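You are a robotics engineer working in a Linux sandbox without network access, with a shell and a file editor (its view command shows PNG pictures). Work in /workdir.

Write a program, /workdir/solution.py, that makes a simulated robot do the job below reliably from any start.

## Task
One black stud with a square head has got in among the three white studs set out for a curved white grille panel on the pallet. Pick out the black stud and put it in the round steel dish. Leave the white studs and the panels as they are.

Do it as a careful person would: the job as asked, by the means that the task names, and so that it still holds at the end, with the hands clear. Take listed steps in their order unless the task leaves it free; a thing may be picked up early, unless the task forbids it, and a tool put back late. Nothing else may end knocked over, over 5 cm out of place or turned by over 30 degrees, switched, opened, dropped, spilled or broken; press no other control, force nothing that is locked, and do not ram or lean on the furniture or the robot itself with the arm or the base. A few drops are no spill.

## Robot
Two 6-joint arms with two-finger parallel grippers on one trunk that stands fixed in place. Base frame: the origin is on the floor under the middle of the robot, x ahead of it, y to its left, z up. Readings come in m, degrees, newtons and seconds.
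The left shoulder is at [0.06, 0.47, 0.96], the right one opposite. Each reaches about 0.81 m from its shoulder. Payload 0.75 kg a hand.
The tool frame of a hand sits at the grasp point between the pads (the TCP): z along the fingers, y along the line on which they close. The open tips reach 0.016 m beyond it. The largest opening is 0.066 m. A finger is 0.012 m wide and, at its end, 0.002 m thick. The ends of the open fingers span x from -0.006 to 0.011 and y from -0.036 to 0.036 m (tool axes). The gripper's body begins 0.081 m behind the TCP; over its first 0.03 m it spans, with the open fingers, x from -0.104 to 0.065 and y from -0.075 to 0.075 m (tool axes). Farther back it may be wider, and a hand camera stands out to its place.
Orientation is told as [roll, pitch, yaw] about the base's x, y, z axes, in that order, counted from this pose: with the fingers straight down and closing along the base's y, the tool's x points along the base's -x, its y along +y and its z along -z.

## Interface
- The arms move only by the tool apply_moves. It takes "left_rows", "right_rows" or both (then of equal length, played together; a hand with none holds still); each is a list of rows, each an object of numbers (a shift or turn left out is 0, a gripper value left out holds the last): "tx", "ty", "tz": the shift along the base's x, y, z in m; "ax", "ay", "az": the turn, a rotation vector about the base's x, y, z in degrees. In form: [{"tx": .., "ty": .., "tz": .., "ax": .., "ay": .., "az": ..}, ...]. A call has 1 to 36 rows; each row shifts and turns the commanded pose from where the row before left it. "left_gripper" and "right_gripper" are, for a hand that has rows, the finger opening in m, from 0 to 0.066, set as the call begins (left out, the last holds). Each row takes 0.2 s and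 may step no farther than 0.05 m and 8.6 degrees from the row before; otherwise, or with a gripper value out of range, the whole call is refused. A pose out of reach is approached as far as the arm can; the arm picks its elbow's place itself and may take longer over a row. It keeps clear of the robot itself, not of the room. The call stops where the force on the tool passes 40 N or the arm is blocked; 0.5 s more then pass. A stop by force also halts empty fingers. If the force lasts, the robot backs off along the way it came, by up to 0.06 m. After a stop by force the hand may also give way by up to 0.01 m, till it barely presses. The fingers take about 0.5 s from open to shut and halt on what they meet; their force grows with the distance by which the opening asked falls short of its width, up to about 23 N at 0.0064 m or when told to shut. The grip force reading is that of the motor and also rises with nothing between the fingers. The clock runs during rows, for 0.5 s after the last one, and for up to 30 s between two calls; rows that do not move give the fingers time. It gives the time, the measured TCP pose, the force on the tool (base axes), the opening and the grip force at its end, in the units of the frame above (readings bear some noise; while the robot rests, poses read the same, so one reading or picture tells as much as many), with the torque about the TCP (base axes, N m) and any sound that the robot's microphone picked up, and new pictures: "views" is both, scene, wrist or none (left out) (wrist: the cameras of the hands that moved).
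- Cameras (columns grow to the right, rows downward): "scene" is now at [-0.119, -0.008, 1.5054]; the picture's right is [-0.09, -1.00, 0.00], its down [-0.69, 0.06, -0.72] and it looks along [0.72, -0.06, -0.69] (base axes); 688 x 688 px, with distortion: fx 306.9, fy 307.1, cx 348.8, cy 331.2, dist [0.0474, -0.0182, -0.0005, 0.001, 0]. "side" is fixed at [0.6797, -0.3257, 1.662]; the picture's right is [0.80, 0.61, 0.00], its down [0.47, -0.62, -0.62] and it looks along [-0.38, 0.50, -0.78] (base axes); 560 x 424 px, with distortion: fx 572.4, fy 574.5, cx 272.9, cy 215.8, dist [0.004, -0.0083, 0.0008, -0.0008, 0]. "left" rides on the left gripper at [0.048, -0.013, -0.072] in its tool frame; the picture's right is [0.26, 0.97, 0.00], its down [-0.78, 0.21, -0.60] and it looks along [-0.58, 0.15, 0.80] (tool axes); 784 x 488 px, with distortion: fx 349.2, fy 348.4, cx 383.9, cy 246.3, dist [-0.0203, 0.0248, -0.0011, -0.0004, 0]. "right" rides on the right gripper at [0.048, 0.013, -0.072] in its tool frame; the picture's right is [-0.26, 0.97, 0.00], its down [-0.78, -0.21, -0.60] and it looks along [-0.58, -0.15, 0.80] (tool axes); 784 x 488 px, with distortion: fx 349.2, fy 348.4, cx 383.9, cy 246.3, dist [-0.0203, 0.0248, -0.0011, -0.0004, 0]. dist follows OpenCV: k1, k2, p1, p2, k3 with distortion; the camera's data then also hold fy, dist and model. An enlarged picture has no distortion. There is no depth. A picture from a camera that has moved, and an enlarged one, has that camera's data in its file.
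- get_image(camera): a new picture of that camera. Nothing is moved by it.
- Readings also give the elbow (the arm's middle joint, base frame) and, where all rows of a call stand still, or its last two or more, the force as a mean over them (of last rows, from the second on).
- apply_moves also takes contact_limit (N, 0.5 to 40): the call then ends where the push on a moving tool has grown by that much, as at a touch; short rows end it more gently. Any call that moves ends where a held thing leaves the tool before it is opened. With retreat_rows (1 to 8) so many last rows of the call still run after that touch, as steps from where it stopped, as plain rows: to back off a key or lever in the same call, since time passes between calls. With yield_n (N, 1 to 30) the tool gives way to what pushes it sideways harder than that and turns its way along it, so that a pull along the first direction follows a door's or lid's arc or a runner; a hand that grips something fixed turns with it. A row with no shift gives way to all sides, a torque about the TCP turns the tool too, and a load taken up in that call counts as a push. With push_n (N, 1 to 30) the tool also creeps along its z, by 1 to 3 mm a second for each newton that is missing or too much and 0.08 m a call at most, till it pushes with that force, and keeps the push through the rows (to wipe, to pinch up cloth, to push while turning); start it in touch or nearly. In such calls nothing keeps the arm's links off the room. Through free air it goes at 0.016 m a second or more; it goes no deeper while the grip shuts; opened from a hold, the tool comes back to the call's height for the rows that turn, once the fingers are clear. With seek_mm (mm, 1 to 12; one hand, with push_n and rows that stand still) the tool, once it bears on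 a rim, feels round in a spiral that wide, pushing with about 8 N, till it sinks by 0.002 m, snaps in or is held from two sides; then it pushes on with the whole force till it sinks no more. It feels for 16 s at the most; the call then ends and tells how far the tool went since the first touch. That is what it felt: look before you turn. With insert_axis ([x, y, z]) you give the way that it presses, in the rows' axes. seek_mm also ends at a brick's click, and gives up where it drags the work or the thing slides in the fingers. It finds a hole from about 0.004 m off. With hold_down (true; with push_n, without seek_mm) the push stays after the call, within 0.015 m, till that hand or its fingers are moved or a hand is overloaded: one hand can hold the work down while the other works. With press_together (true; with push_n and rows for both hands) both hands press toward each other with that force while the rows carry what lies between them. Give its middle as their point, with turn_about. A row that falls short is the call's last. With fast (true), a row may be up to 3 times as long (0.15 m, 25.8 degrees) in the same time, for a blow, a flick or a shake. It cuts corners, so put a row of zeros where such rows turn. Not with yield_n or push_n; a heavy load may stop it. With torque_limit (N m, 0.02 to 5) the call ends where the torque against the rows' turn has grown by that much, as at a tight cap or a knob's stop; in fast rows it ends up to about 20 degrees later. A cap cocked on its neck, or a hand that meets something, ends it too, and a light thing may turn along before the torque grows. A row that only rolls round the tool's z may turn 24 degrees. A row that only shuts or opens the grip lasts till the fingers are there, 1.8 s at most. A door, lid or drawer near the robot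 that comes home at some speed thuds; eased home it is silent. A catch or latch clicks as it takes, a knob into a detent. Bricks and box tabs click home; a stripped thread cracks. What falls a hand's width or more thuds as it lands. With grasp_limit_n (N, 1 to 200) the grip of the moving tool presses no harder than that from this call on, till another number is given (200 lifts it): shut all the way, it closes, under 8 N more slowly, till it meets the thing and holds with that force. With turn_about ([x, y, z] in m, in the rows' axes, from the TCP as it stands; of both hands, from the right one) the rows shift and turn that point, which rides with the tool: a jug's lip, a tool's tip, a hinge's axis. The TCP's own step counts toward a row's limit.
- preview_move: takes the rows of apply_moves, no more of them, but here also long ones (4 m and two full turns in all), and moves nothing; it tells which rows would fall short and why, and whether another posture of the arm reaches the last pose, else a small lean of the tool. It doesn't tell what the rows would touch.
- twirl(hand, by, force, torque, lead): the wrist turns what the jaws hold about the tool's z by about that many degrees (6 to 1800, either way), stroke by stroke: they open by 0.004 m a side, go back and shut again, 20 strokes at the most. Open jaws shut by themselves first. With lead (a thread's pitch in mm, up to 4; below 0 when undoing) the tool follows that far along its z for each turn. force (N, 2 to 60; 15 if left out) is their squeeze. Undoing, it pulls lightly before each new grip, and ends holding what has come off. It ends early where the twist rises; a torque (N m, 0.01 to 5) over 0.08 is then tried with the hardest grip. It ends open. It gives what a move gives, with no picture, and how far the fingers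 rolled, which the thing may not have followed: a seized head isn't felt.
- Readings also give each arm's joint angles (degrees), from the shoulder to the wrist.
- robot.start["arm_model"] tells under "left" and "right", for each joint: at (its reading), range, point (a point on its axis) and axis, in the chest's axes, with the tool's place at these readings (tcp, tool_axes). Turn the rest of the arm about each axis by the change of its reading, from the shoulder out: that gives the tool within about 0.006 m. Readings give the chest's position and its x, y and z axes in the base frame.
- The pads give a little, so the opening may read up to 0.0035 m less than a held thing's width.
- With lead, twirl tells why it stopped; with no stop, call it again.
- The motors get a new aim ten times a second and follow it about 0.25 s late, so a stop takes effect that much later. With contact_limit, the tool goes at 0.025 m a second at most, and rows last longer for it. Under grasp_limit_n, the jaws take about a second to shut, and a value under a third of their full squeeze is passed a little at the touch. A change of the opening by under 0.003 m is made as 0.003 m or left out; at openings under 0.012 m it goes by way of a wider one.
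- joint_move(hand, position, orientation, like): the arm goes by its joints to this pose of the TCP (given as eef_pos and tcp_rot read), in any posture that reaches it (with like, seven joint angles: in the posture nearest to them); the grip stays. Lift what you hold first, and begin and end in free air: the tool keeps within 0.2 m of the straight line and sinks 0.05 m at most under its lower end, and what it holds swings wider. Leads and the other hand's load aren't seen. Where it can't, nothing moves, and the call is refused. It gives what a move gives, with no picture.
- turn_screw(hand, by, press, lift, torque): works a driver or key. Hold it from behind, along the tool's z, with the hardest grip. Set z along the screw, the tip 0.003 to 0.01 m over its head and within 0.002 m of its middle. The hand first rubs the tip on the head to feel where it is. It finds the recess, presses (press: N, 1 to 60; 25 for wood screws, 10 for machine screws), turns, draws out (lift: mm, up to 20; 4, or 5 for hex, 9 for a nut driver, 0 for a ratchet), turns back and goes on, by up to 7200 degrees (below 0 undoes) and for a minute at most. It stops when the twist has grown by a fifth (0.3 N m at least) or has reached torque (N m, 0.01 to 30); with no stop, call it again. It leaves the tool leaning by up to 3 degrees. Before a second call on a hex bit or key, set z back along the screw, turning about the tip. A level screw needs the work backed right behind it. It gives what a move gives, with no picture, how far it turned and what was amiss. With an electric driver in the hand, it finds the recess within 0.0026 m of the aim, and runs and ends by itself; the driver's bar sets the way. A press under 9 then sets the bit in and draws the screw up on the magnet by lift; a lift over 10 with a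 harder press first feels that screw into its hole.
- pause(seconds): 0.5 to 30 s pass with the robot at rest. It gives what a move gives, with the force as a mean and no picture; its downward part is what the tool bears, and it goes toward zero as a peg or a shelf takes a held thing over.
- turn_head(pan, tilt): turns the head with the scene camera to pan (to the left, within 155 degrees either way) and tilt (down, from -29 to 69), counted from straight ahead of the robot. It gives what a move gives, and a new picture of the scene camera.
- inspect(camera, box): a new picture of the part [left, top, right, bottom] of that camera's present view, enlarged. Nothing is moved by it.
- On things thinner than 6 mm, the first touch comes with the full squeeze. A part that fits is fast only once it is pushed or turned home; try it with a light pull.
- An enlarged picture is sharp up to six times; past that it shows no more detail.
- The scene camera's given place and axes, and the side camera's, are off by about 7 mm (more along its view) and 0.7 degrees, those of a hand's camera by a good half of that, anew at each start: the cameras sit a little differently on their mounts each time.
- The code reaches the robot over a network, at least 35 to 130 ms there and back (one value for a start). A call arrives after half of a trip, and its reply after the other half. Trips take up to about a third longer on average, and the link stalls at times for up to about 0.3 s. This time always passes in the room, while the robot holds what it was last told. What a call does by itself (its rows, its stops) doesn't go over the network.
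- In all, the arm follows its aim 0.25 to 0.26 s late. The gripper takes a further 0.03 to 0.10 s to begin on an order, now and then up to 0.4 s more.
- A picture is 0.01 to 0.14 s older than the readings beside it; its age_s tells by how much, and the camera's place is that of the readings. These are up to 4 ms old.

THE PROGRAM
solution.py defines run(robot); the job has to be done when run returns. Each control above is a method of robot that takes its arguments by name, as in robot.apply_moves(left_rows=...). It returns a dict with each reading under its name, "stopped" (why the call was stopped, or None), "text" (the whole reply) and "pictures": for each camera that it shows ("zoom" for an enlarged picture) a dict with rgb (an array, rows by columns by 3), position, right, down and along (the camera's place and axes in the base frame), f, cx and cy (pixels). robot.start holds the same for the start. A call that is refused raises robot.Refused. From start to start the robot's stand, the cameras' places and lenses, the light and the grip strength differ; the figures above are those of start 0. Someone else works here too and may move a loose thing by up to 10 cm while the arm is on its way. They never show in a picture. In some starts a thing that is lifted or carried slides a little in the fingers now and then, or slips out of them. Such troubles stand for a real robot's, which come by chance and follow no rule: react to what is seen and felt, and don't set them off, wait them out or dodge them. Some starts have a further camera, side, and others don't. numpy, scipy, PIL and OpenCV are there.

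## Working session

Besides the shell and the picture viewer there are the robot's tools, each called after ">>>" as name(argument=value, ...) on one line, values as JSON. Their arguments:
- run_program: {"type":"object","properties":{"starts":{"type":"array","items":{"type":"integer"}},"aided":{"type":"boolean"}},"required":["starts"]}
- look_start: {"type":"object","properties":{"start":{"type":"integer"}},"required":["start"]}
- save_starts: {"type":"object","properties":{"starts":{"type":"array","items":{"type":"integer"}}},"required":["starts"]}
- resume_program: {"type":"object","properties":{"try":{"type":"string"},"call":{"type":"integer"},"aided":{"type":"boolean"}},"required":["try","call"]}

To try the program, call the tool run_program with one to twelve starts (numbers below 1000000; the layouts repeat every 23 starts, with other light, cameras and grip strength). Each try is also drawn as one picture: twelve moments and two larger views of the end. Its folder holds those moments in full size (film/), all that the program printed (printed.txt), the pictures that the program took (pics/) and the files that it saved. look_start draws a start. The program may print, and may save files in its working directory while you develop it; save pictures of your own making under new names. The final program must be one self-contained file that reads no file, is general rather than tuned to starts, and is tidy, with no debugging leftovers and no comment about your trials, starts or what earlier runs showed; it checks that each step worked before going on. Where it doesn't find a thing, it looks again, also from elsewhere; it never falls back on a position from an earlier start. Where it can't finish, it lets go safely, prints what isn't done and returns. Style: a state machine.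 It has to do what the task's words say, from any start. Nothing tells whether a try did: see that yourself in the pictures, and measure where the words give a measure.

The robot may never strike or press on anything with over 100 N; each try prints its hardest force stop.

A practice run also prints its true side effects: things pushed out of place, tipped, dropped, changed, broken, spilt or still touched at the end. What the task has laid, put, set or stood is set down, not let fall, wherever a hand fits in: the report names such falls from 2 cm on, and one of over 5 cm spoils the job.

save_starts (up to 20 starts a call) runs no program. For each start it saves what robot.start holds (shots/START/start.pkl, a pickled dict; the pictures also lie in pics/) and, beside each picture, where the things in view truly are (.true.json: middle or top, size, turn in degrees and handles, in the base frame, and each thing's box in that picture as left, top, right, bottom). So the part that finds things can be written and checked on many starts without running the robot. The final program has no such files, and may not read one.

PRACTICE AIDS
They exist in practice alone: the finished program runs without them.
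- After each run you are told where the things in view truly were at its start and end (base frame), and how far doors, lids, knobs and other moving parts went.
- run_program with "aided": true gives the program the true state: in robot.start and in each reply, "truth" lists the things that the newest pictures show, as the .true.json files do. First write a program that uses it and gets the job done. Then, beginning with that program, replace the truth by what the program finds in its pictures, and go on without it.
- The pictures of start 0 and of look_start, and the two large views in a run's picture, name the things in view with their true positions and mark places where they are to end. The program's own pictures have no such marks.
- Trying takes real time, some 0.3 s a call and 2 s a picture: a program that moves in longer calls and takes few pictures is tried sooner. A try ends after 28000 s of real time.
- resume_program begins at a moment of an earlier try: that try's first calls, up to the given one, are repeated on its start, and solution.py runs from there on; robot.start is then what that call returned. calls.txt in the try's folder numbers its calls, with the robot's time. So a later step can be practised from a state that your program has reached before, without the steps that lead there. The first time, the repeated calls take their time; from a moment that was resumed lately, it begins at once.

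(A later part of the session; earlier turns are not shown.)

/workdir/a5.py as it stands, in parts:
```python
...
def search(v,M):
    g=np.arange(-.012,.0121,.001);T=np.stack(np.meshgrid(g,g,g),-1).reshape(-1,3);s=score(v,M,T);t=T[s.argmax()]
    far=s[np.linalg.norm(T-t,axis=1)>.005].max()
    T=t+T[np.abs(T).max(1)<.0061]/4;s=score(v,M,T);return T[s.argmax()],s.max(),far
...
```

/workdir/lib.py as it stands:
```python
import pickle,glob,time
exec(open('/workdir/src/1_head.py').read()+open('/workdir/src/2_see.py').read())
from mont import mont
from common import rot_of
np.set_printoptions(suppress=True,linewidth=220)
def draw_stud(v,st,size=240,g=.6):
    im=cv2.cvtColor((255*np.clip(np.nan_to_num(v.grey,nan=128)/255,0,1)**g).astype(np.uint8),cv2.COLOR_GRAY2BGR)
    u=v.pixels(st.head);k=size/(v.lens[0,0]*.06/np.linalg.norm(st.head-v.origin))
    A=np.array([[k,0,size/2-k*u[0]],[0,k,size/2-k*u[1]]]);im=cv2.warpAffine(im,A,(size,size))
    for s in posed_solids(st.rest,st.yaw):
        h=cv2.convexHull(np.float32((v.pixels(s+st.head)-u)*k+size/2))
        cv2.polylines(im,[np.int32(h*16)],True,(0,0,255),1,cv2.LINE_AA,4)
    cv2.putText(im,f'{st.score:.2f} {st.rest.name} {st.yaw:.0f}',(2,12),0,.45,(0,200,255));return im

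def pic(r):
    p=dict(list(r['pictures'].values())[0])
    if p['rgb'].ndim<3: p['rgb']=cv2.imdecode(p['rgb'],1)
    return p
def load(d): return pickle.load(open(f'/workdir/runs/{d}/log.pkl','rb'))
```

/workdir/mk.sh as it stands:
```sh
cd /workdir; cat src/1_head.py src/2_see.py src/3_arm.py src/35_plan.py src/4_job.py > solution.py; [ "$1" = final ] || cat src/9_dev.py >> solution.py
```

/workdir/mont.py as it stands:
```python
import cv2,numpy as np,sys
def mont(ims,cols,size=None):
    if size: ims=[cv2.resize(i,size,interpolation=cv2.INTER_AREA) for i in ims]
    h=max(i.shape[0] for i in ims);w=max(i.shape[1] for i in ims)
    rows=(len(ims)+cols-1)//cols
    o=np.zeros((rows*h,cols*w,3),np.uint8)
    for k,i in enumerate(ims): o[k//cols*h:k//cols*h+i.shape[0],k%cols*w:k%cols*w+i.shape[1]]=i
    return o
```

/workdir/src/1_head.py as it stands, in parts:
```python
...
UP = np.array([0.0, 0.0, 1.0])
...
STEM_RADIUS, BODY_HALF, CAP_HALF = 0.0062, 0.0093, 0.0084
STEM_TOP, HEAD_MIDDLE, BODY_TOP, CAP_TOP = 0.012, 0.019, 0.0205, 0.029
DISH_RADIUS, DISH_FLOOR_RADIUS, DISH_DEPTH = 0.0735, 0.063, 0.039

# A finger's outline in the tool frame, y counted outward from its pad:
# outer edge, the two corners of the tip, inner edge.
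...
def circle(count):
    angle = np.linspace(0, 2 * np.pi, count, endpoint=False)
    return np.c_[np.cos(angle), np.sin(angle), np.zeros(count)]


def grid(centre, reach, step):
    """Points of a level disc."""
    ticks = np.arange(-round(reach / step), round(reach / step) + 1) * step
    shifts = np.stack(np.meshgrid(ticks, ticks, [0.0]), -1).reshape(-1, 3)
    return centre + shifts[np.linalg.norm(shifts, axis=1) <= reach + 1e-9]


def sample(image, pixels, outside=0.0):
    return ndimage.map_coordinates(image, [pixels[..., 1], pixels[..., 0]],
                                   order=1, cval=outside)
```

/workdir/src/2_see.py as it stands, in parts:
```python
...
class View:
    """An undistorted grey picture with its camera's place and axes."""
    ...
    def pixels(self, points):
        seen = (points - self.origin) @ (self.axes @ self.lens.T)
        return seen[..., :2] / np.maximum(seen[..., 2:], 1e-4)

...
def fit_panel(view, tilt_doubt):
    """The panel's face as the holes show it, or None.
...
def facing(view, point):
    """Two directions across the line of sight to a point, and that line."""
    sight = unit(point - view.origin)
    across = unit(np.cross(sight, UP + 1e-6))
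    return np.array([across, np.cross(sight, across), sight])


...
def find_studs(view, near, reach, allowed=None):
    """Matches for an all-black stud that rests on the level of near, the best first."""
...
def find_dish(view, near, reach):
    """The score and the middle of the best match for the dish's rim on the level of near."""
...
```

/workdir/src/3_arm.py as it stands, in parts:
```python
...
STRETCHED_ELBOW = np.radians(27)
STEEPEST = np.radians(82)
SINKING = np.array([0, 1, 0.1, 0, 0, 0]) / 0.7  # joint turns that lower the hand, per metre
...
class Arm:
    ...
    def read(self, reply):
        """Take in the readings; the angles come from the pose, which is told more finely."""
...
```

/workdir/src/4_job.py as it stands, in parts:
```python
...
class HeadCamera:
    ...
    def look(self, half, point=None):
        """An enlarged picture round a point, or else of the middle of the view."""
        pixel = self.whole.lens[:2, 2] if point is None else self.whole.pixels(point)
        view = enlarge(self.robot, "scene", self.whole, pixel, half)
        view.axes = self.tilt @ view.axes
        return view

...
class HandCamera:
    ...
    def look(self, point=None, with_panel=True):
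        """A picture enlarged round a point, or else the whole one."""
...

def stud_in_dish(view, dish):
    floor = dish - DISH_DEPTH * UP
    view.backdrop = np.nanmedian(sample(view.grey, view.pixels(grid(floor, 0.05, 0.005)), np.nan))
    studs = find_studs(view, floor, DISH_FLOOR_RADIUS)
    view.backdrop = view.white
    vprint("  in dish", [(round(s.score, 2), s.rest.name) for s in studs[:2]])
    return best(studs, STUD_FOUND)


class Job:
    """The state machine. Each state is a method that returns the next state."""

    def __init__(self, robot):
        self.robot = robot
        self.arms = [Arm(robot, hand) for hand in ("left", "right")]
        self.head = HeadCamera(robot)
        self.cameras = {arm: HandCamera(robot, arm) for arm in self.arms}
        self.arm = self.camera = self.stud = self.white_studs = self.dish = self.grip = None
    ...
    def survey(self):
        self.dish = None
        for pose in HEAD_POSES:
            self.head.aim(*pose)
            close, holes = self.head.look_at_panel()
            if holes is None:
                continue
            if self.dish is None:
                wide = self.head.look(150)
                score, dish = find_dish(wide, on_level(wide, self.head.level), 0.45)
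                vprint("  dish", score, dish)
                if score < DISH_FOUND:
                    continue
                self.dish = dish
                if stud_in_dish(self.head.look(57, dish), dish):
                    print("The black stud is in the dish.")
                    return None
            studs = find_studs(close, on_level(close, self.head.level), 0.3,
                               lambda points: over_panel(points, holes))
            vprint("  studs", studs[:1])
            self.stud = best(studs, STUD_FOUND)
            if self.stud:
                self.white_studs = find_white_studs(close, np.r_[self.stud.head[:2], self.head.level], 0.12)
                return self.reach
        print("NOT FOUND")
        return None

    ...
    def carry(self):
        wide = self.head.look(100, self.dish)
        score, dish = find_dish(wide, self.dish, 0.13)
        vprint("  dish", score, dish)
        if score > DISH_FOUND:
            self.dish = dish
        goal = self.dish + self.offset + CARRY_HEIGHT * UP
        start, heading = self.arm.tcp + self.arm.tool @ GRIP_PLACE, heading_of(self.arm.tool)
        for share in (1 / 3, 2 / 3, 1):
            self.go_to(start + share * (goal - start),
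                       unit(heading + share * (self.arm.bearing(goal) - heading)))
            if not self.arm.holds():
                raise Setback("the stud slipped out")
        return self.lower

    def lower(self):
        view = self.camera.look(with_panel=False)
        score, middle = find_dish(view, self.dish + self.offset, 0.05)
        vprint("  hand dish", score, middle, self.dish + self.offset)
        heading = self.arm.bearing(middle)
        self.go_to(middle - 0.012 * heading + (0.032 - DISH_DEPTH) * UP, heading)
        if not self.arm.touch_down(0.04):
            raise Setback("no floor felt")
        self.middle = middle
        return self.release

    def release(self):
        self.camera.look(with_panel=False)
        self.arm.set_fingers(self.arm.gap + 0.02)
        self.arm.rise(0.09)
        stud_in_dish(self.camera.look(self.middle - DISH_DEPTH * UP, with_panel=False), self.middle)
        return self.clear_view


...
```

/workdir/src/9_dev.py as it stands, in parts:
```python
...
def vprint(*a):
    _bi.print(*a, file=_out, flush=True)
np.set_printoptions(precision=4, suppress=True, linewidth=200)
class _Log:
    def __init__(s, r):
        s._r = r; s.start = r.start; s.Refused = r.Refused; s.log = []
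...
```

View /workdir/runs/014_start0/film.png

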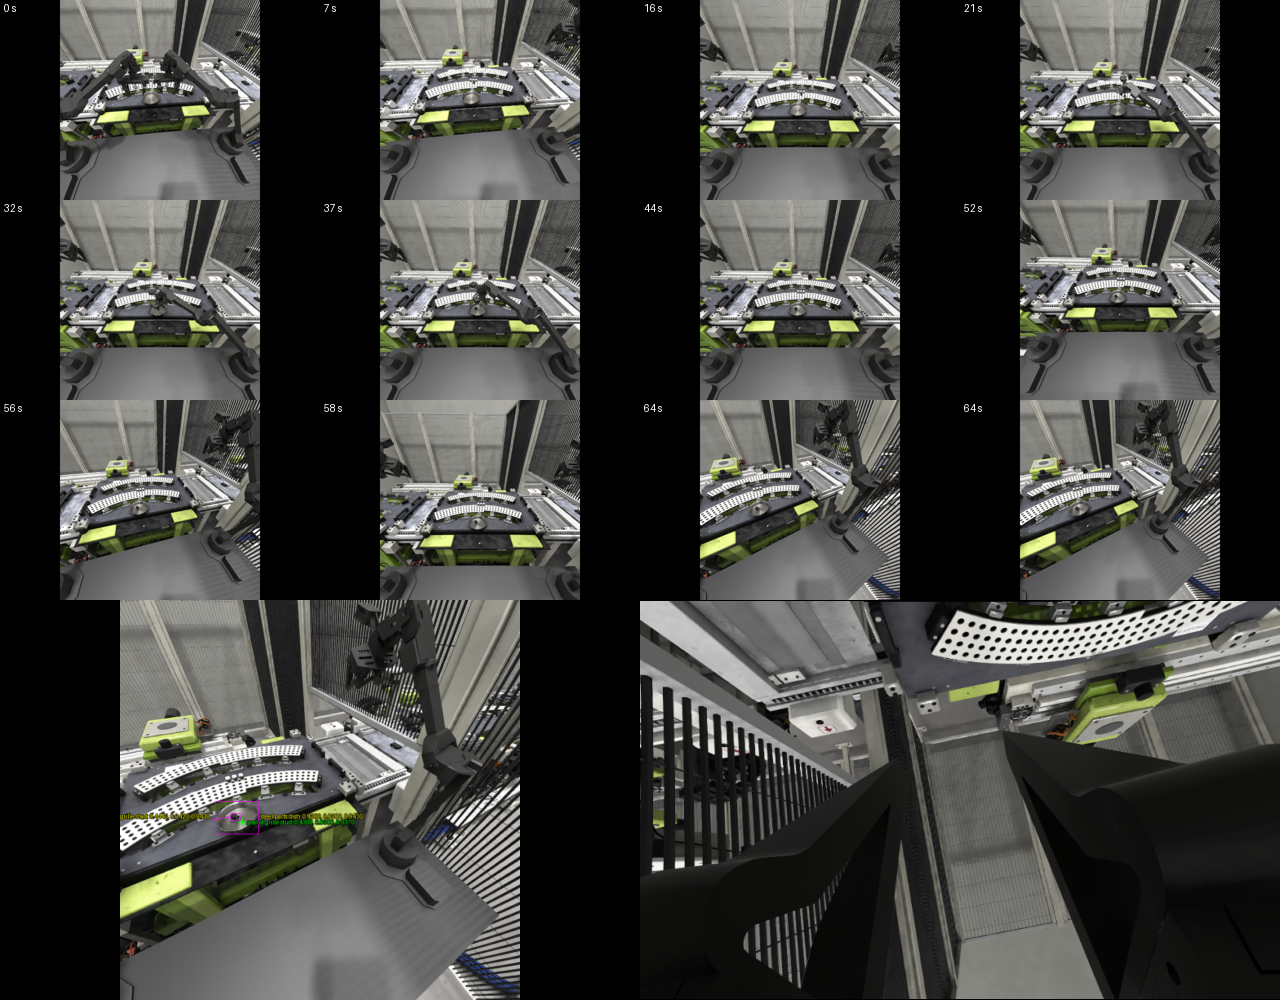

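```bash
cd /workdir && python - <<'E'
p='src/9_dev.py';s=open(p).read()
s=s.replace("np.set_printoptions(precision=4, suppress=True, linewidth=200)","np.set_printoptions(precision=4, suppress=True, linewidth=200)\nRest.__repr__ = lambda s: s.name\nStud.__repr__ = lambda s: f'<{s.score:.2f} {s.head} {s.rest.name} {s.yaw:.0f}>'")
s=s.replace("    _bi.print(*a, file","    a = [round(float(x), 4) if isinstance(x, float) else x for x in a]\n    _bi.print(*a, file")
open(p,'w').write(s)
E
for s in 3 7; do grep -E "^ +[0-9]+ (joint|apply)|STATE" runs/014_start$s/verbose.txt | sed -n '9,40p' | cut -c1-130; done; ls runs/014_start3/pics | grep png | tr '\n' ' '
```

```text
STATE sight
STATE approach
    12 joint l t 18.7 [0.5782, 0.0182, 1.02] [43.7, 50.6, 0.0, 26.2, -10.1, 64.2, 14.6] F 33 gap 0.037 
    15 joint l t 20.3 [0.5949, 0.0065, 1.0079] [43.4, 52.5, 0.0, 27.2, -10.6, 56.6, 15.0] F 13 gap 0.037 
STATE align
    18 joint l t 21.9 [0.6102, -0.0022, 0.9841] [43.2, 55.5, 0.0, 27.6, -12.4, 50.0, 16.7] F 8 gap 0.037 
STATE take
    21 apply l t 24.1 [0.6115, -0.0034, 0.9833] [43.2, 55.4, 0.0, 28.3, -12.5, 48.8, 16.7] F 16 gap 0.0245 
STATE lift
    22 joint l t 25.0 [0.6102, -0.0021, 1.0179] [43.2, 52.7, 0.0, 28.1, -12.5, 48.8, 16.7] F 7 gap 0.0245 
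STATE carry
    24 joint l t 26.6 [0.5536, 0.0095, 1.023] [44.4, 48.4, 0.0, 28.5, -5.0, 66.6, 8.1] F 21 gap 0.0245 
    25 joint l t 27.7 [0.4938, 0.0202, 1.0198] [46.4, 46.6, 0.0, 27.7, -1.0, 83.0, 2.9] F 35 gap 0.0245 
    26 joint l t 28.9 [0.4343, 0.0311, 1.0178] [49.6, 45.5, 0.0, 27.8, -0.1, 97.0, 0.3] F 29 gap 0.0245 
STATE lower
    28 joint l t 29.9 [0.4309, 0.0343, 1.0401] [49.7, 43.0, 0.0, 28.2, -0.1, 97.3, 0.1] F 8 gap 0.0245 
    29 joint l t 31.0 [0.4375, 0.0349, 0.964] [49.1, 43.1, 0.0, 42.4, -0.1, 86.3, 0.0] F 10 gap 0.0176 
    30 joint l t 31.8 [0.4375, 0.0355, 0.9581] [49.0, 43.2, 0.0, 43.3, 0.1, 85.6, 0.0] F 5 gap 0.0176 
    31 joint l t 32.6 [0.4375, 0.036, 0.9543] [49.0, 43.5, 0.0, 43.5, 0.1, 85.6, 0.0] F 9 gap 0.0176 
    32 joint l t 33.4 [0.4372, 0.0357, 0.9509] [49.0, 43.9, 0.0, 43.5, 0.1, 85.6, 0.0] F 8 gap 0.0176 
    33 joint l t 34.2 [0.4374, 0.0356, 0.9504] [49.0, 43.8, 0.0, 43.6, 0.1, 85.4, 0.0] F 17 gap 0.0176 
    34 joint l t 35.0 [0.4377, 0.0354, 0.9501] [49.0, 44.0, 0.0, 43.4, 0.1, 85.4, 0.0] F 22 gap 0.0176 
    35 joint l t 35.9 [0.4377, 0.0354, 0.95] [49.0, 44.0, 0.0, 43.4, 0.1, 85.4, 0.0] F 23 gap 0.0176 
STATE release
    37 apply l t 37.4 [0.4338, 0.032, 0.9501] [49.4, 44.0, 0.0, 43.4, 0.4, 85.4, 0.0] F 13 gap 0.0372 
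    38 joint l t 38.4 [0.431, 0.035, 1.0261] [49.3, 36.4, 0.0, 43.4, 0.6, 85.6, -0.3] F 7 gap 0.0377 
STATE clear_view
    41 joint l t 40.2 [0.4207, 0.0456, 1.1134] [49.4, 28.1, 0.0, 42.5, 0.6, 85.8, -0.5] F 9 gap 0.0377 
    42 joint l t 41.8 [0.2735, 0.2169, 1.4335] [49.4, -11.4, 0.0, 42.2, 0.6, 86.0, -0.6] F 15 gap 0.0377 
    43 joint l t 43.4 [0.373, 0.4134, 1.3734] [10.3, -10.7, 0.0, 45.6, 0.0, 99.1, 0.0] F 9 gap 0.0377 
    44 joint r t 44.2 [0.3709, -0.4149, 1.3737] [10.1, -10.8, 0.0, 45.3, 0.0, 99.6, 0.1] F 23 gap 0.0659 
STATE survey
    10 joint l t 17.1 [0.6283, 0.0988, 1.0495] [30.6, 47.3, 0.0, 27.2, 9.5, 65.4, -14.2] F 29 gap 0.039 
STATE sight
    13 apply l t 20.1 [0.6283, 0.097, 1.0502] [30.6, 47.5, 0.0, 26.9, 10.0, 65.2, -14.4] F 33 gap 0.034 
STATE approach
    14 joint l t 21.9 [0.6231, 0.0545, 1.0311] [44.7, 52.3, 0.0, 27.2, -35.5, 60.0, 46.5] F 11 gap 0.034 
    17 joint l t 23.5 [0.6401, 0.0529, 1.0069] [44.1, 55.3, 0.0, 27.7, -39.2, 55.3, 49.3] F 9 gap 0.034 
STATE align
    20 joint l t 25.4 [0.66, 0.0549, 0.9796] [43.1, 59.0, 0.0, 27.7, -44.6, 50.0, 54.6] F 8 gap 0.034 
STATE take
    23 apply l t 27.5 [0.6611, 0.0552, 0.9788] [43.1, 59.1, 0.0, 27.8, -45.2, 49.8, 54.7] F 10 gap 0.0178 
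STATE lift
    24 joint l t 28.5 [0.6595, 0.0559, 1.0198] [43.1, 55.9, 0.0, 27.7, -45.1, 49.6, 54.8] F 32 gap 0.0178 
STATE carry
    26 joint l t 30.3 [0.6027, 0.0644, 1.023] [41.2, 49.4, 0.0, 27.9, -16.6, 66.5, 25.6] F 37 gap 0.0178 
    27 joint l t 31.5 [0.5429, 0.076, 1.0236] [40.4, 46.4, 0.0, 27.4, -3.8, 83.5, 10.2] F 35 gap 0.0178 
    28 joint l t 32.6 [0.4865, 0.0881, 1.0214] [41.8, 45.5, 0.0, 26.8, 0.2, 98.8, -0.1] F 36 gap 0.0178 
STATE lower
    30 joint l t 33.7 [0.479, 0.0931, 1.0668] [41.9, 41.0, 0.0, 26.7, 0.3, 99.5, -0.3] F 28 gap 0.0178 
    31 joint l t 34.9 [0.4824, 0.0886, 0.9651] [42.2, 41.3, 0.0, 45.4, -0.4, 85.6, -0.2] F 9 gap 0.0178 
    32 joint l t 35.7 [0.4814, 0.0887, 0.9592] [42.3, 41.3, 0.0, 46.6, -0.6, 84.7, -0.1] F 11 gap 0.0178 
    33 joint l t 36.5 [0.4816, 0.0888, 0.9577] [42.4, 41.4, 0.0, 46.6, -0.6, 84.7, -0.1] F 22 gap 0.0178 
    34 joint l t 37.4 [0.4816, 0.0888, 0.9576] [42.4, 41.5, 0.0, 46.5, -0.6, 84.8, -0.1] F 26 gap 0.0178 
    35 joint l t 38.2 [0.4817, 0.0887, 0.9574] [42.4, 41.7, 0.0, 46.1, -0.6, 85.1, -0.1] F 21 gap 0.0178 
    36 joint l t 39.0 [0.482, 0.0885, 0.9574] [42.4, 42.0, 0.0, 45.6, -0.7, 85.5, -0.1] F 17 gap 0.0178 
STATE release
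    38 apply l t 40.5 [0.4812, 0.089, 0.9524] [42.4, 42.1, 0.0, 46.3, -0.7, 85.0, -0.1] F 7 gap 0.0376 
    39 joint l t 41.5 [0.4767, 0.0915, 1.027] [42.5, 34.9, 0.0, 45.7, -0.7, 86.0, -0.2] F 10 gap 0.0378 
STATE clear_view
    42 joint l t 43.4 [0.4654, 0.1005, 1.1125] [42.6, 26.5, 0.0, 45.0, -0.8, 85.9, -0.2] F 8 gap 0.0378 
    43 joint l t 44.9 [0.3641, 0.4156, 1.3821] [10.1, -11.5, 0.0, 44.5, 0.0, 99.6, -0.2] F 18 gap 0.0378 
    44 joint r t 45.7 [0.3725, -0.4148, 1.3735] [9.9, -10.3, 0.0, 44.7, 0.2, 100.0, 0.2] F 3 gap 0.066 
STATE survey
000_left.png 000_right.png 000_scene.png 000_side.png 003_scene.png 004_zoom.png 005_zoom.png 006_zoom.png 011_left.png 012_zoom.png 015_left.png 016_zoom.png 018_left.png 019_zoom.png 021_left.png 022_zoom.png 026_zoom.png 030_left.png 041_left.png 044_left.png 045_zoom.png 051_scene.png 052_zoom.png 053_zoom.png 054_zoom.png 055_scene.png 056_zoom.png 057_scene.png 058_zoom.png 059_scene.png 060_zoom.png 061_scene.png 062_zoom.png 063_scene.png 064_zoom.png 065_scene.png 066_zoom.png 
```

```bash
cd /workdir && python - <<'E'
from lib import *
ims=[]
for d in ('014_start0','014_start3','014_start7'):
    log=load(d)
    h=[k['hand'] for n,k,r in log if n=='joint_move'][5]
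    idx=[i for i,(n,k,r) in enumerate(log) if r['pictures']]
    g=[i for i in idx if log[i][0]=='get_image']
    t=[i for i in idx if log[i][0]=='turn_head'][1]
    for i in (g[-3]-4,g[-3],g[-2],g[-1]+1,t+3):
        if not log[i][2]['pictures']: i=max(j for j in idx if j<i)
        im=pic(log[i][2])['rgb'][...,::-1];im=cv2.resize(im,(int(im.shape[1]*300/im.shape[0]),300),interpolation=cv2.INTER_AREA)
        ims.append((255*(im/255)**.7).astype(np.uint8))
cv2.imwrite('m1.png',np.vstack([np.hstack(ims[i:i+5]) for i in (0,5,10)]))
E
```

```text
(no output)
```

View /workdir/m1.png

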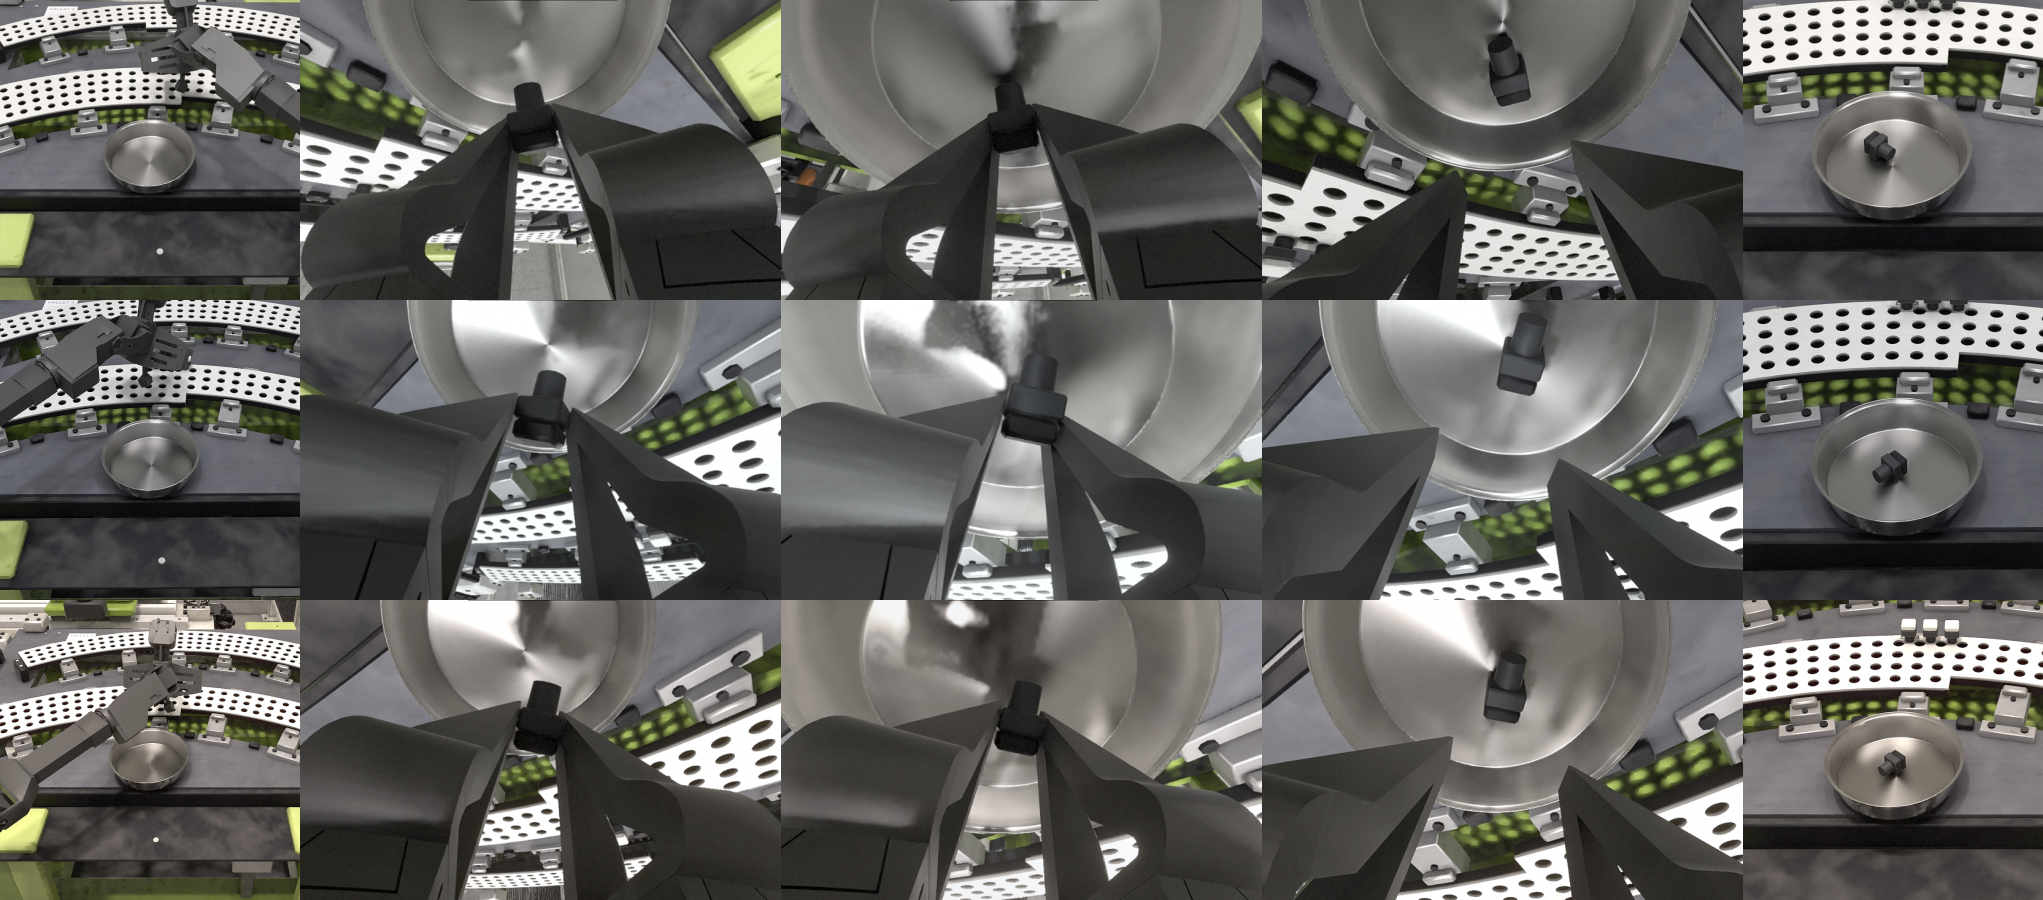

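```bash
cd /workdir && cat > c1.py <<'E'
from lib import *
def blob(view,near,reach):
    heads=grid(near+BODY_HALF*UP,reach,0.002);fr=facing(view,near)
    core=sample(view.grey,view.pixels(heads[:,None]+grid(np.zeros(3),0.006,0.003)@fr),np.nan)
    ring=sample(view.grey,view.pixels(heads[:,None]+0.021*circle(24)@fr),np.nan)
    r=np.percentile(core,80,axis=1)/np.percentile(ring,30,axis=1)
    i=np.nanargmin(r);return r[i],heads[i],np.percentile(core[i],[20,80])/view.white,np.percentile(ring[i],[10,30,50])/view.white
for d in sorted(glob.glob('runs/014*')+glob.glob('runs/010*')):
    log=load(d[5:]);T=[i for i,(n,k,r) in enumerate(log) if n=='turn_head']
    v=View(pic(log[T[0]+1][2]));P=fit_panel(v,.003);z=v.origin[2]-P.drop
    w=View(pic(log[T[0]+2][2]));w.axes=P.tilt@w.axes
    sc,dish=find_dish(w,np.r_[.5,0,z],.2)
    ids=[T[0]+3,T[1]+3] if '014' in d else ([T[0]+1,len(log)-1] if len(log)>28 else [T[0]+1])
    o=[]
    for i in ids:
        v=View(pic(log[i][2]));v.axes=P.tilt@v.axes
        b=blob(v,dish-.027*UP,.052);o.append(f'{b[0]:.2f} {((b[1]-dish)[:2]*1e3).round()} {b[2].round(2)} {b[3].round(2)}')
    print(d[5:],' | '.join(o))
E
python c1.py 2>&1 | grep -v -i warn
```

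```text
010_start0 0.83 [ 30. -42.] [0.23 0.26] [0.24 0.31 0.35]
010_start1 0.95 [-10.  16.] [0.36 0.36] [0.35 0.38 0.44] | 0.23 [12. -4.] [0.05 0.07] [0.26 0.32 0.36]
010_start10 0.93 [20. 48.] [0.22 0.28] [0.23 0.3  0.33]
010_start11 0.87 [ 24. -46.] [0.21 0.26] [0.22 0.3  0.33] | 0.12 [ -4. -12.] [0.03 0.05] [0.14 0.38 0.4 ]
010_start12 0.97 [ 0. 18.] [0.45 0.45] [0.45 0.47 0.5 ] | 0.19 [-10.   8.] [0.03 0.08] [0.21 0.44 0.45]
010_start2 0.82 [ 20. -48.] [0.19 0.22] [0.2  0.27 0.29] | 0.28 [14. -4.] [0.05 0.08] [0.15 0.28 0.34]
010_start4 0.82 [20. 48.] [0.22 0.26] [0.25 0.32 0.34] | 0.17 [ 4. -8.] [0.05 0.07] [0.34 0.38 0.41]
010_start5 0.88 [ 24. -46.] [0.23 0.26] [0.23 0.29 0.31] | 0.22 [ 4. 18.] [0.02 0.06] [0.17 0.29 0.31]
010_start6 0.83 [ 20. -48.] [0.19 0.23] [0.22 0.28 0.29]
010_start7 0.83 [ 20. -48.] [0.24 0.28] [0.27 0.34 0.35]
010_start8 0.86 [20. 48.] [0.2  0.23] [0.21 0.27 0.3 ] | 0.21 [-10.  -6.] [0.04 0.06] [0.22 0.3  0.31]
010_start9 0.91 [ 24. -46.] [0.23 0.28] [0.24 0.3  0.33]
014_start0 0.83 [ 30. -42.] [0.23 0.26] [0.24 0.31 0.35] | 0.20 [ 0. 16.] [0.03 0.07] [0.22 0.34 0.37]
014_start3 0.94 [20. 48.] [0.22 0.27] [0.24 0.29 0.32] | 0.17 [-4. -2.] [0.04 0.06] [0.15 0.38 0.39]
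014_start7 0.80 [12. 50.] [0.21 0.25] [0.23 0.31 0.32] | 0.23 [-8.  0.] [0.04 0.07] [0.21 0.3  0.32]
```

```bash
cd /workdir && cat > c2.py <<'E'
from lib import *
ims=[]
for d in sorted(glob.glob('runs/014*')):
    log=load(d[5:]);T=[i for i,(n,k,r) in enumerate(log) if n=='turn_head']
    v=View(pic(log[T[0]+1][2]));P=fit_panel(v,.003);z=v.origin[2]-P.drop
    w=View(pic(log[T[0]+2][2]));w.axes=P.tilt@w.axes
    sc,dish=find_dish(w,np.r_[.5,0,z],.2)
    v=View(pic(log[T[1]+3][2]));v.axes=P.tilt@v.axes
    floor=dish-.027*UP
    v.backdrop=np.nanmedian(sample(v.grey, v.pixels(grid(floor, 0.05, 0.005)), np.nan))
    ss=find_studs(v,floor,.05);print(v.backdrop/v.white,[(round(s.score,2),s.rest.name,round(s.yaw),((s.head-dish)*1e3).round()) for s in ss[:3]],log[-1][2]['truth'][:1])
    ims+=[draw_stud(v,s,300) for s in ss[:3]]
cv2.imwrite('m1.png',mont(ims,3))
E
python c2.py 2>&1 | cut -c1-250
```

```text
0.36374405 [(np.float64(0.14), 'in a hole', 12, array([  1.,  15., -20.])), (np.float64(0.0), 'lying', 225, array([ -1.,  13., -18.])), (np.float64(-0.15), 'standing', 68, array([-4., 12., -8.]))] [{'name': 'grille stud', 'centre': [0.444, 0.042, 0.9
0.38721976 [(np.float64(0.05), 'in a hole', 34, array([  7.,   4., -20.])), (np.float64(0.02), 'lying', 342, array([  3.,   2., -18.])), (np.float64(-0.1), 'upside down', 0, array([ -3.,   1., -17.]))] [{'name': 'grille stud', 'centre': [0.431, 0.038
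0.32678577 [(np.float64(-0.38), 'lying', 188, array([  3.,  -1., -18.])), (np.float64(-0.42), 'upside down', 3, array([ -0.,  -2., -17.])), (np.float64(-0.46), 'in a hole', -5, array([  5.,   0., -20.]))] [{'name': 'grille stud', 'centre': [0.486, 0.
```

View /workdir/m1.png

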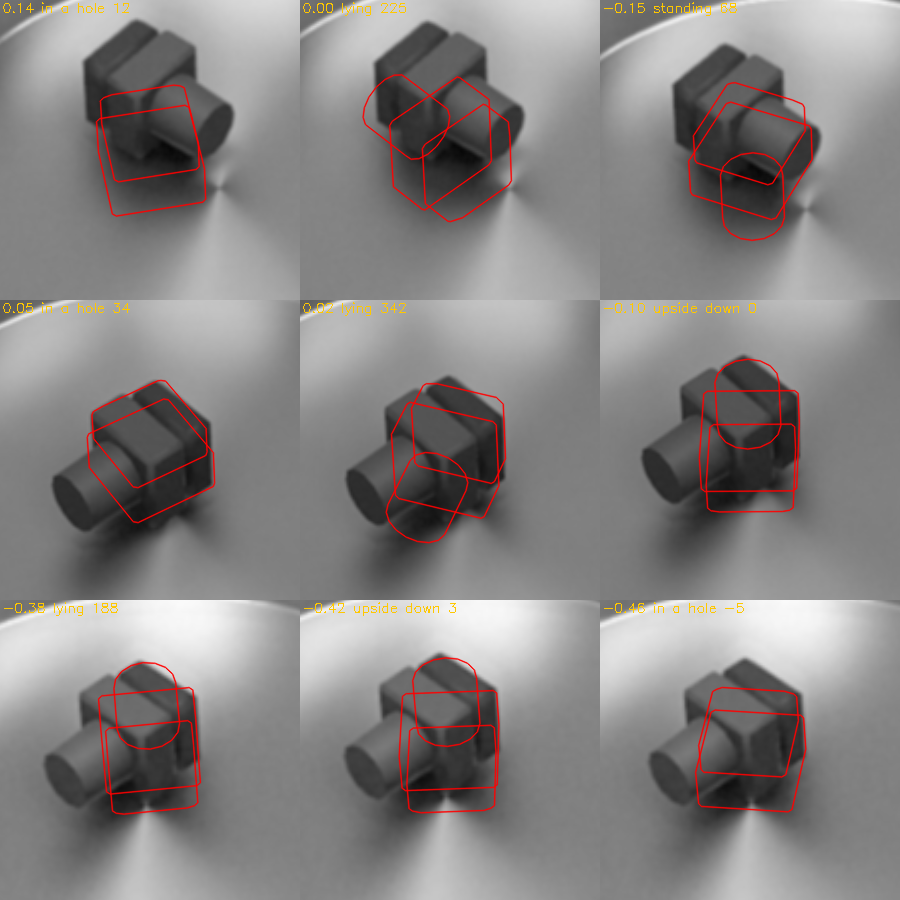

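```bash
cd /workdir && python - <<'E'
p='src/1_head.py';s=open(p).read()
s=s.replace("DISH_RADIUS, DISH_FLOOR_RADIUS, DISH_DEPTH = 0.0735, 0.063, 0.039\n","DISH_RADIUS, DISH_FLOOR_RADIUS, DISH_DEPTH = 0.0735, 0.063, 0.039\nRESTING_DEPTH = 0.027  # how far below the dish's rim a thing in it rests\n")
open(p,'w').write(s)
p='src/2_see.py';s=open(p).read()
s+='''

def stud_in_dish(view, dish):
    """Whether a patch of a stud's size in the dish is far darker than the steel round it."""
    heads = grid(dish + (BODY_HALF - RESTING_DEPTH) * UP, DISH_FLOOR_RADIUS - BODY_HALF, 0.002)
    core, ring = (sample(view.grey, view.pixels(heads[:, None] + shape @ facing(view, dish)), np.nan)
                  for shape in (grid(np.zeros(3), 0.006, 0.003), 0.021 * circle(24)))
    vprint("  in dish", np.nanmin(np.percentile(core, 80, axis=1) / np.percentile(ring, 30, axis=1)))
    return np.any(np.percentile(core, 80, axis=1) < 0.55 * np.percentile(ring, 30, axis=1))
'''
open(p,'w').write(s)
p='src/3_arm.py';s=open(p).read()
s=s.replace("STEEPEST = np.radians(82)","STEEPEST = np.radians(92)")
open(p,'w').write(s)
p='src/4_job.py';s=open(p).read()
a=s.index("def stud_in_dish");b=s.index("class Job")
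s=s[:a]+s[b:]
s=s.replace("(0.032 - DISH_DEPTH)","(0.032 - RESTING_DEPTH)").replace("self.middle - DISH_DEPTH * UP","self.middle - RESTING_DEPTH * UP")
s=s.replace('''        view = self.camera.look(with_panel=False)
        score, middle''','''        wide = self.head.look(100, self.dish)
        vprint("  head dish", *find_dish(wide, self.dish, 0.13))
        view = self.camera.look(with_panel=False)
        score, middle''')
s=s.replace('''    def release(self):
''','''    def release(self):
        wide = self.head.look(100, self.dish)
        vprint("  head dish", *find_dish(wide, self.dish, 0.13))
''')
s=s.replace('''                    print("The black stud is in the dish.")''','''                    print("Done.")''')
open(p,'w').write(s)
E
sh mk.sh; cat > st.py <<'E'
import sys,glob,re
for d in sorted(glob.glob('runs/'+sys.argv[1]+'_*'),key=lambda d:int(d.split('start')[1])):
    L=open(d+'/verbose.txt').read().splitlines()
    F=[int(m.group(1)) for l in L if (m:=re.search(r' F (\d+)',l))]
    o=[]
    n=0;st=None
    for l in L:
        if l.startswith('STATE'):st=l[6:]
        if st=='align' and 'follow' in l: n+=1;last=l[l.rindex('['):]
        if st=='take' and 'apply' in l:o.append(f"al{n}{re.sub(r'(\.\d)\d*',r'\1',last).replace('  ',' ')} g{l.split('gap')[1].strip()}");n=0
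        if 'SETBACK' in l:o.append('!'+l[8:70])
        if 'plan' in l and st=='sight':p=l.split();o.append(f'{p[1][0]}{float(p[3]):.0f}')
        if 'hand dish' in l:o.append('hd%.2f'%float(l.split()[2]))
        if 'head dish' in l:o.append('sd%.2f'%float(l.split()[2]))
        if 'in dish' in l:o.append('in%.2f'%float(l.split()[2]))
    print(d[5:],'F',max(F),*o)
E
```

```text
(no output)
```

>>> run_program(starts=[6,9,10,13,14,15,16,17,18,19,20,21], aided=true)

```text
start 6: the program ran to its end; ended at 50 s after 52 calls; force stops 1, the hardest at 40 N; side effects: none; picture: runs/015_start6/film.png
truly, at the start (base frame, m): grille stud middle [0.613, -0.003, 0.974], turned -90.0 degrees; steel parts dish middle [0.43, 0.03, 0.941], turned -90.0 degrees; left-hand grille panel middle [0.558, 0.029, 0.953], turned -90.0 degrees; grille stud middle [0.654, 0.029, 0.974], turned -90.0 degrees; grille stud middle [0.651, -0.027, 0.974], turned -90.0 degrees; grille stud middle [0.653, 0.001, 0.974], turned -90.0 degrees
truly, at the end (base frame, m): grille stud middle [0.447, 0.04, 0.943], turned -39.0 degrees; steel parts dish middle [0.43, 0.03, 0.941], turned -90.0 degrees
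lift: stopped (right hand): the force on the tool passed its limit at 40 N (the readings are from after the stop); the commanded pose is now the measured one
Done.

start 9: the program ran to its end; ended at 50 s after 49 calls; force stops 0; side effects: none; picture: runs/015_start9/film.png
truly, at the start (base frame, m): grille stud middle [0.613, -0.003, 0.974], turned -90.0 degrees; steel parts dish middle [0.43, 0.03, 0.941], turned -90.0 degrees; left-hand grille panel middle [0.558, 0.029, 0.953], turned -90.0 degrees; grille stud middle [0.654, 0.029, 0.974], turned -90.0 degrees; grille stud middle [0.651, -0.027, 0.974], turned -90.0 degrees; grille stud middle [0.653, 0.001, 0.974], turned -90.0 degrees
truly, at the end (base frame, m): grille stud middle [0.446, 0.038, 0.943], turned -59.0 degrees; steel parts dish middle [0.43, 0.03, 0.941], turned -90.0 degrees
Done.

start 10: the program ran to its end; ended at 50 s after 51 calls; force stops 0; side effects: none; picture: runs/015_start10/film.png
truly, at the start (base frame, m): grille stud middle [0.663, 0.047, 0.974], turned -90.0 degrees; steel parts dish middle [0.48, 0.08, 0.941], turned -90.0 degrees; left-hand grille panel middle [0.608, 0.079, 0.953], turned -90.0 degrees
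truly, at the end (base frame, m): grille stud middle [0.48, 0.082, 0.943], turned -137.0 degrees; steel parts dish middle [0.48, 0.08, 0.941], turned -90.0 degrees
Done.

start 13: the program ran to its end; ended at 54 s after 55 calls; force stops 0; side effects: none; picture: runs/015_start13/film.png
truly, at the start (base frame, m): grille stud middle [0.663, 0.047, 0.974], turned -90.0 degrees; steel parts dish middle [0.48, 0.08, 0.941], turned -90.0 degrees; left-hand grille panel middle [0.608, 0.079, 0.953], turned -90.0 degrees
truly, at the end (base frame, m): grille stud middle [0.481, 0.086, 0.943], turned -136.0 degrees; steel parts dish middle [0.48, 0.08, 0.941], turned -90.0 degrees
Done.

start 14: the program ran to its end; ended at 52 s after 51 calls; force stops 0; side effects: none; picture: runs/015_start14/film.png
truly, at the start (base frame, m): grille stud middle [0.663, -0.003, 0.974], turned -90.0 degrees; steel parts dish middle [0.48, 0.03, 0.941], turned -90.0 degrees; left-hand grille panel middle [0.608, 0.029, 0.953], turned -90.0 degrees
truly, at the end (base frame, m): grille stud middle [0.486, 0.029, 0.943], turned -40.0 degrees; steel parts dish middle [0.48, 0.03, 0.941], turned -90.0 degrees
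Done.

start 15: the program ran to its end; ended at 88 s after 81 calls; force stops 0; side effects: none; picture: runs/015_start15/film.png
truly, at the start (base frame, m): grille stud middle [0.613, -0.003, 0.974], turned -90.0 degrees; steel parts dish middle [0.43, 0.03, 0.941], turned -90.0 degrees; left-hand grille panel middle [0.558, 0.029, 0.953], turned -90.0 degrees; grille stud middle [0.654, 0.029, 0.974], turned -90.0 degrees; grille stud middle [0.653, 0.001, 0.974], turned -90.0 degrees; grille stud middle [0.651, -0.027, 0.974], turned -90.0 degrees
truly, at the end (base frame, m): grille stud middle [0.422, 0.039, 0.943], turned -137.0 degrees; steel parts dish middle [0.43, 0.03, 0.941], turned -90.0 degrees
sight: the hand camera does not see the stud
lower: no floor felt
Done.

start 16: the program ran to its end; ended at 142 s after 131 calls; force stops 1, the hardest at 40 N; side effects: none; picture: runs/015_start16/film.png
truly, at the start (base frame, m): grille stud middle [0.663, 0.047, 0.974], turned -90.0 degrees; steel parts dish middle [0.48, 0.08, 0.941], turned -90.0 degrees; left-hand grille panel middle [0.608, 0.079, 0.953], turned -90.0 degrees; grille stud middle [0.704, 0.079, 0.974], turned -90.0 degrees
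truly, at the end (base frame, m): grille stud middle [0.473, 0.086, 0.943], turned -22.0 degrees; steel parts dish middle [0.48, 0.08, 0.941], turned -90.0 degrees
lift: stopped (left hand): the force on the tool passed its limit at 40 N (the readings are from after the stop); the commanded pose is now the measured one
lift: the stud slipped out
align: the stud is no longer where it was
align: the stud is no longer where it was
Done.

start 17: the program ran to its end; ended at 48 s after 49 calls; force stops 0; side effects: none; picture: runs/015_start17/film.png
truly, at the start (base frame, m): grille stud middle [0.663, -0.003, 0.974], turned -90.0 degrees; steel parts dish middle [0.48, 0.03, 0.941], turned -90.0 degrees; left-hand grille panel middle [0.608, 0.029, 0.953], turned -90.0 degrees
truly, at the end (base frame, m): grille stud middle [0.5, 0.04, 0.943], turned -23.0 degrees; steel parts dish middle [0.48, 0.03, 0.941], turned -90.0 degrees
Done.

start 18: the program ran to its end; ended at 50 s after 49 calls; force stops 0; side effects: none; picture: runs/015_start18/film.png
truly, at the start (base frame, m): grille stud middle [0.663, -0.003, 0.974], turned -90.0 degrees; steel parts dish middle [0.48, 0.03, 0.941], turned -90.0 degrees; left-hand grille panel middle [0.608, 0.029, 0.953], turned -90.0 degrees
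truly, at the end (base frame, m): grille stud middle [0.498, 0.042, 0.943], turned -43.0 degrees; steel parts dish middle [0.48, 0.03, 0.941], turned -90.0 degrees
Done.

start 19: the program ran to its end; ended at 57 s after 54 calls; force stops 1, the hardest at 40 N; side effects: none; picture: runs/015_start19/film.png
truly, at the start (base frame, m): grille stud middle [0.663, -0.003, 0.974], turned -90.0 degrees; steel parts dish middle [0.48, 0.03, 0.941], turned -90.0 degrees; left-hand grille panel middle [0.608, 0.029, 0.953], turned -90.0 degrees
truly, at the end (base frame, m): grille stud middle [0.491, 0.03, 0.943], turned -48.0 degrees; steel parts dish middle [0.48, 0.03, 0.941], turned -90.0 degrees
lift: stopped (right hand): the force on the tool passed its limit at 40 N (the readings are from after the stop); the commanded pose is now the measured one
Done.

start 20: the program ran to its end; ended at 56 s after 53 calls; force stops 2, the hardest at 40 N; side effects: none; picture: runs/015_start20/film.png
truly, at the start (base frame, m): grille stud middle [0.663, -0.003, 0.974], turned -90.0 degrees; steel parts dish middle [0.48, 0.03, 0.941], turned -90.0 degrees; left-hand grille panel middle [0.608, 0.029, 0.953], turned -90.0 degrees
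truly, at the end (base frame, m): grille stud middle [0.486, 0.038, 0.943], turned -120.0 degrees; steel parts dish middle [0.48, 0.03, 0.941], turned -90.0 degrees
lift: stopped (left hand): the force on the tool passed its limit at 40 N (the readings are from after the stop); the commanded pose is now the measured one
lift: stopped (left hand): the force on the tool passed its limit at 40 N (the readings are from after the stop); the commanded pose is now the measured one
Done.

start 21: the program ran to its end; ended at 55 s after 53 calls; force stops 1, the hardest at 40 N; side effects: none; picture: runs/015_start21/film.png
truly, at the start (base frame, m): grille stud middle [0.663, -0.003, 0.974], turned -90.0 degrees; steel parts dish middle [0.48, 0.03, 0.941], turned -90.0 degrees; left-hand grille panel middle [0.608, 0.029, 0.953], turned -90.0 degrees
truly, at the end (base frame, m): grille stud middle [0.51, 0.044, 0.943], turned -132.0 degrees; steel parts dish middle [0.48, 0.03, 0.941], turned -90.0 degrees
lift: stopped (left hand): the force on the tool passed its limit at 40 N (the readings are from after the stop); the commanded pose is now the measured one
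Done.
```

```bash
cd /workdir; sed -i "s/re.sub(r'(\\\\.\\\\d)\\\\d\*',r'\\\\1',last).replace('  ',' ')/short(last)/" st.py; sed -i '1a short=lambda s:str([round(float(x)) for x in s.strip("[]").split()]).replace(" ","")' st.py; python st.py 015; for s in 6 19 20 21; do grep -A7 "STATE take" runs/015_start$s/verbose.txt | grep -E "joint|apply" | cut -c1-120; echo; done
```

```text
015_start6 F 37 in0.84 r21 al1[-1,0,0] g0.018 !lift: stopped (right hand): the force on the tool passed its l sd0.53 hd0.39 sd0.49 in0.42 in0.20
015_start9 F 33 in0.85 r20 al1[2,0,1] g0.018 sd0.57 hd0.36 sd0.51 in0.41 in0.24
015_start10 F 30 in0.87 l-16 al1[0,-1,0] g0.0179 sd0.58 hd0.29 sd0.49 in0.44 in0.16
015_start13 F 34 in0.76 l-25 al2[-3,-1,-4] g0.0179 sd0.58 hd0.34 sd0.56 in0.28 in0.16
015_start14 F 31 in0.70 r28 al1[0,0,0] g0.0239 sd0.57 hd0.39 sd0.48 in0.60 in0.17
015_start15 F 34 in0.79 !sight: the hand camera does not see the stud in0.82 l-21 al1[1,2,2] g0.0178 sd0.60 hd0.33 !lower: no floor felt sd0.61 hd0.28 sd0.52 in0.42 in0.18
015_start16 F 39 in0.81 l-26 al1[3,1,1] g0.0177 !lift: stopped (left hand): the force on the tool passed its li !lift: the stud slipped out in0.87 l-7 !align: the stud is no longer where it was in0.87 l-7 !align: the stud is no longer where it was in0.87 l-7 al6[3,2,2] g0.018 sd0.54 hd0.32 sd0.48 in0.22 in0.20
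015_start17 F 34 in0.83 r28 al1[0,-2,-1] g0.018 sd0.51 hd0.42 sd0.47 in0.63 in0.17
015_start18 F 33 in0.81 r27 al1[-2,-2,-1] g0.0183 sd0.47 hd0.34 sd0.49 in0.74 in0.19
015_start19 F 30 in0.80 r38 al2[1,2,0] g0.0252 !lift: stopped (right hand): the force on the tool passed its l sd0.54 hd0.35 sd0.48 in0.48 in0.22
015_start20 F 36 in0.85 l-38 al1[3,3,0] g0.0239 !lift: stopped (left hand): the force on the tool passed its li !lift: stopped (left hand): the force on the tool passed its li sd0.53 hd0.35 sd0.51 in0.43 in0.22
015_start21 F 33 in0.88 l-38 al1[4,3,2] g0.0248 !lift: stopped (left hand): the force on the tool passed its li sd0.54 hd0.28 sd0.49 in0.27 in0.20
    21 apply r t 23.4 [0.6073, -0.0017, 0.9842] [45.7, 55.8, 0.0, 27.6, -24.1, 52.4, 32.1] F 27 gap 0.018 
    22 joint r t 24.5 [0.6068, -0.0033, 1.0148] [45.7, 53.3, 0.0, 27.9, -24.4, 52.1, 32.3] F 10 gap 0.018 stopped (right

    24 apply r t 27.2 [0.6558, -0.0015, 0.9834] [38.2, 58.5, 0.0, 27.8, -0.3, 34.4, 0.1] F 8 gap 0.0252 
    25 joint r t 28.3 [0.6548, -0.0022, 1.0081] [38.2, 56.2, 0.0, 28.7, -0.3, 33.7, 0.1] F 9 gap 0.0252 stopped (right h

    22 apply l t 27.1 [0.6617, -0.002, 0.9943] [38.0, 58.6, 0.0, 27.9, 1.2, 30.4, -1.2] F 34 gap 0.0239 
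    23 joint l t 28.2 [0.6607, -0.001, 1.0184] [37.9, 56.7, 0.0, 28.0, 1.4, 30.2, -1.3] F 32 gap 0.0239 stopped (left ha

    22 apply l t 26.7 [0.6542, -0.0019, 0.9961] [38.4, 57.9, 0.0, 27.2, 0.0, 34.3, 0.0] F 25 gap 0.0248 
    23 joint l t 27.8 [0.6528, -0.0007, 1.0253] [38.4, 55.9, 0.0, 26.9, 0.1, 34.5, 0.0] F 13 gap 0.0248 stopped (left ha
```

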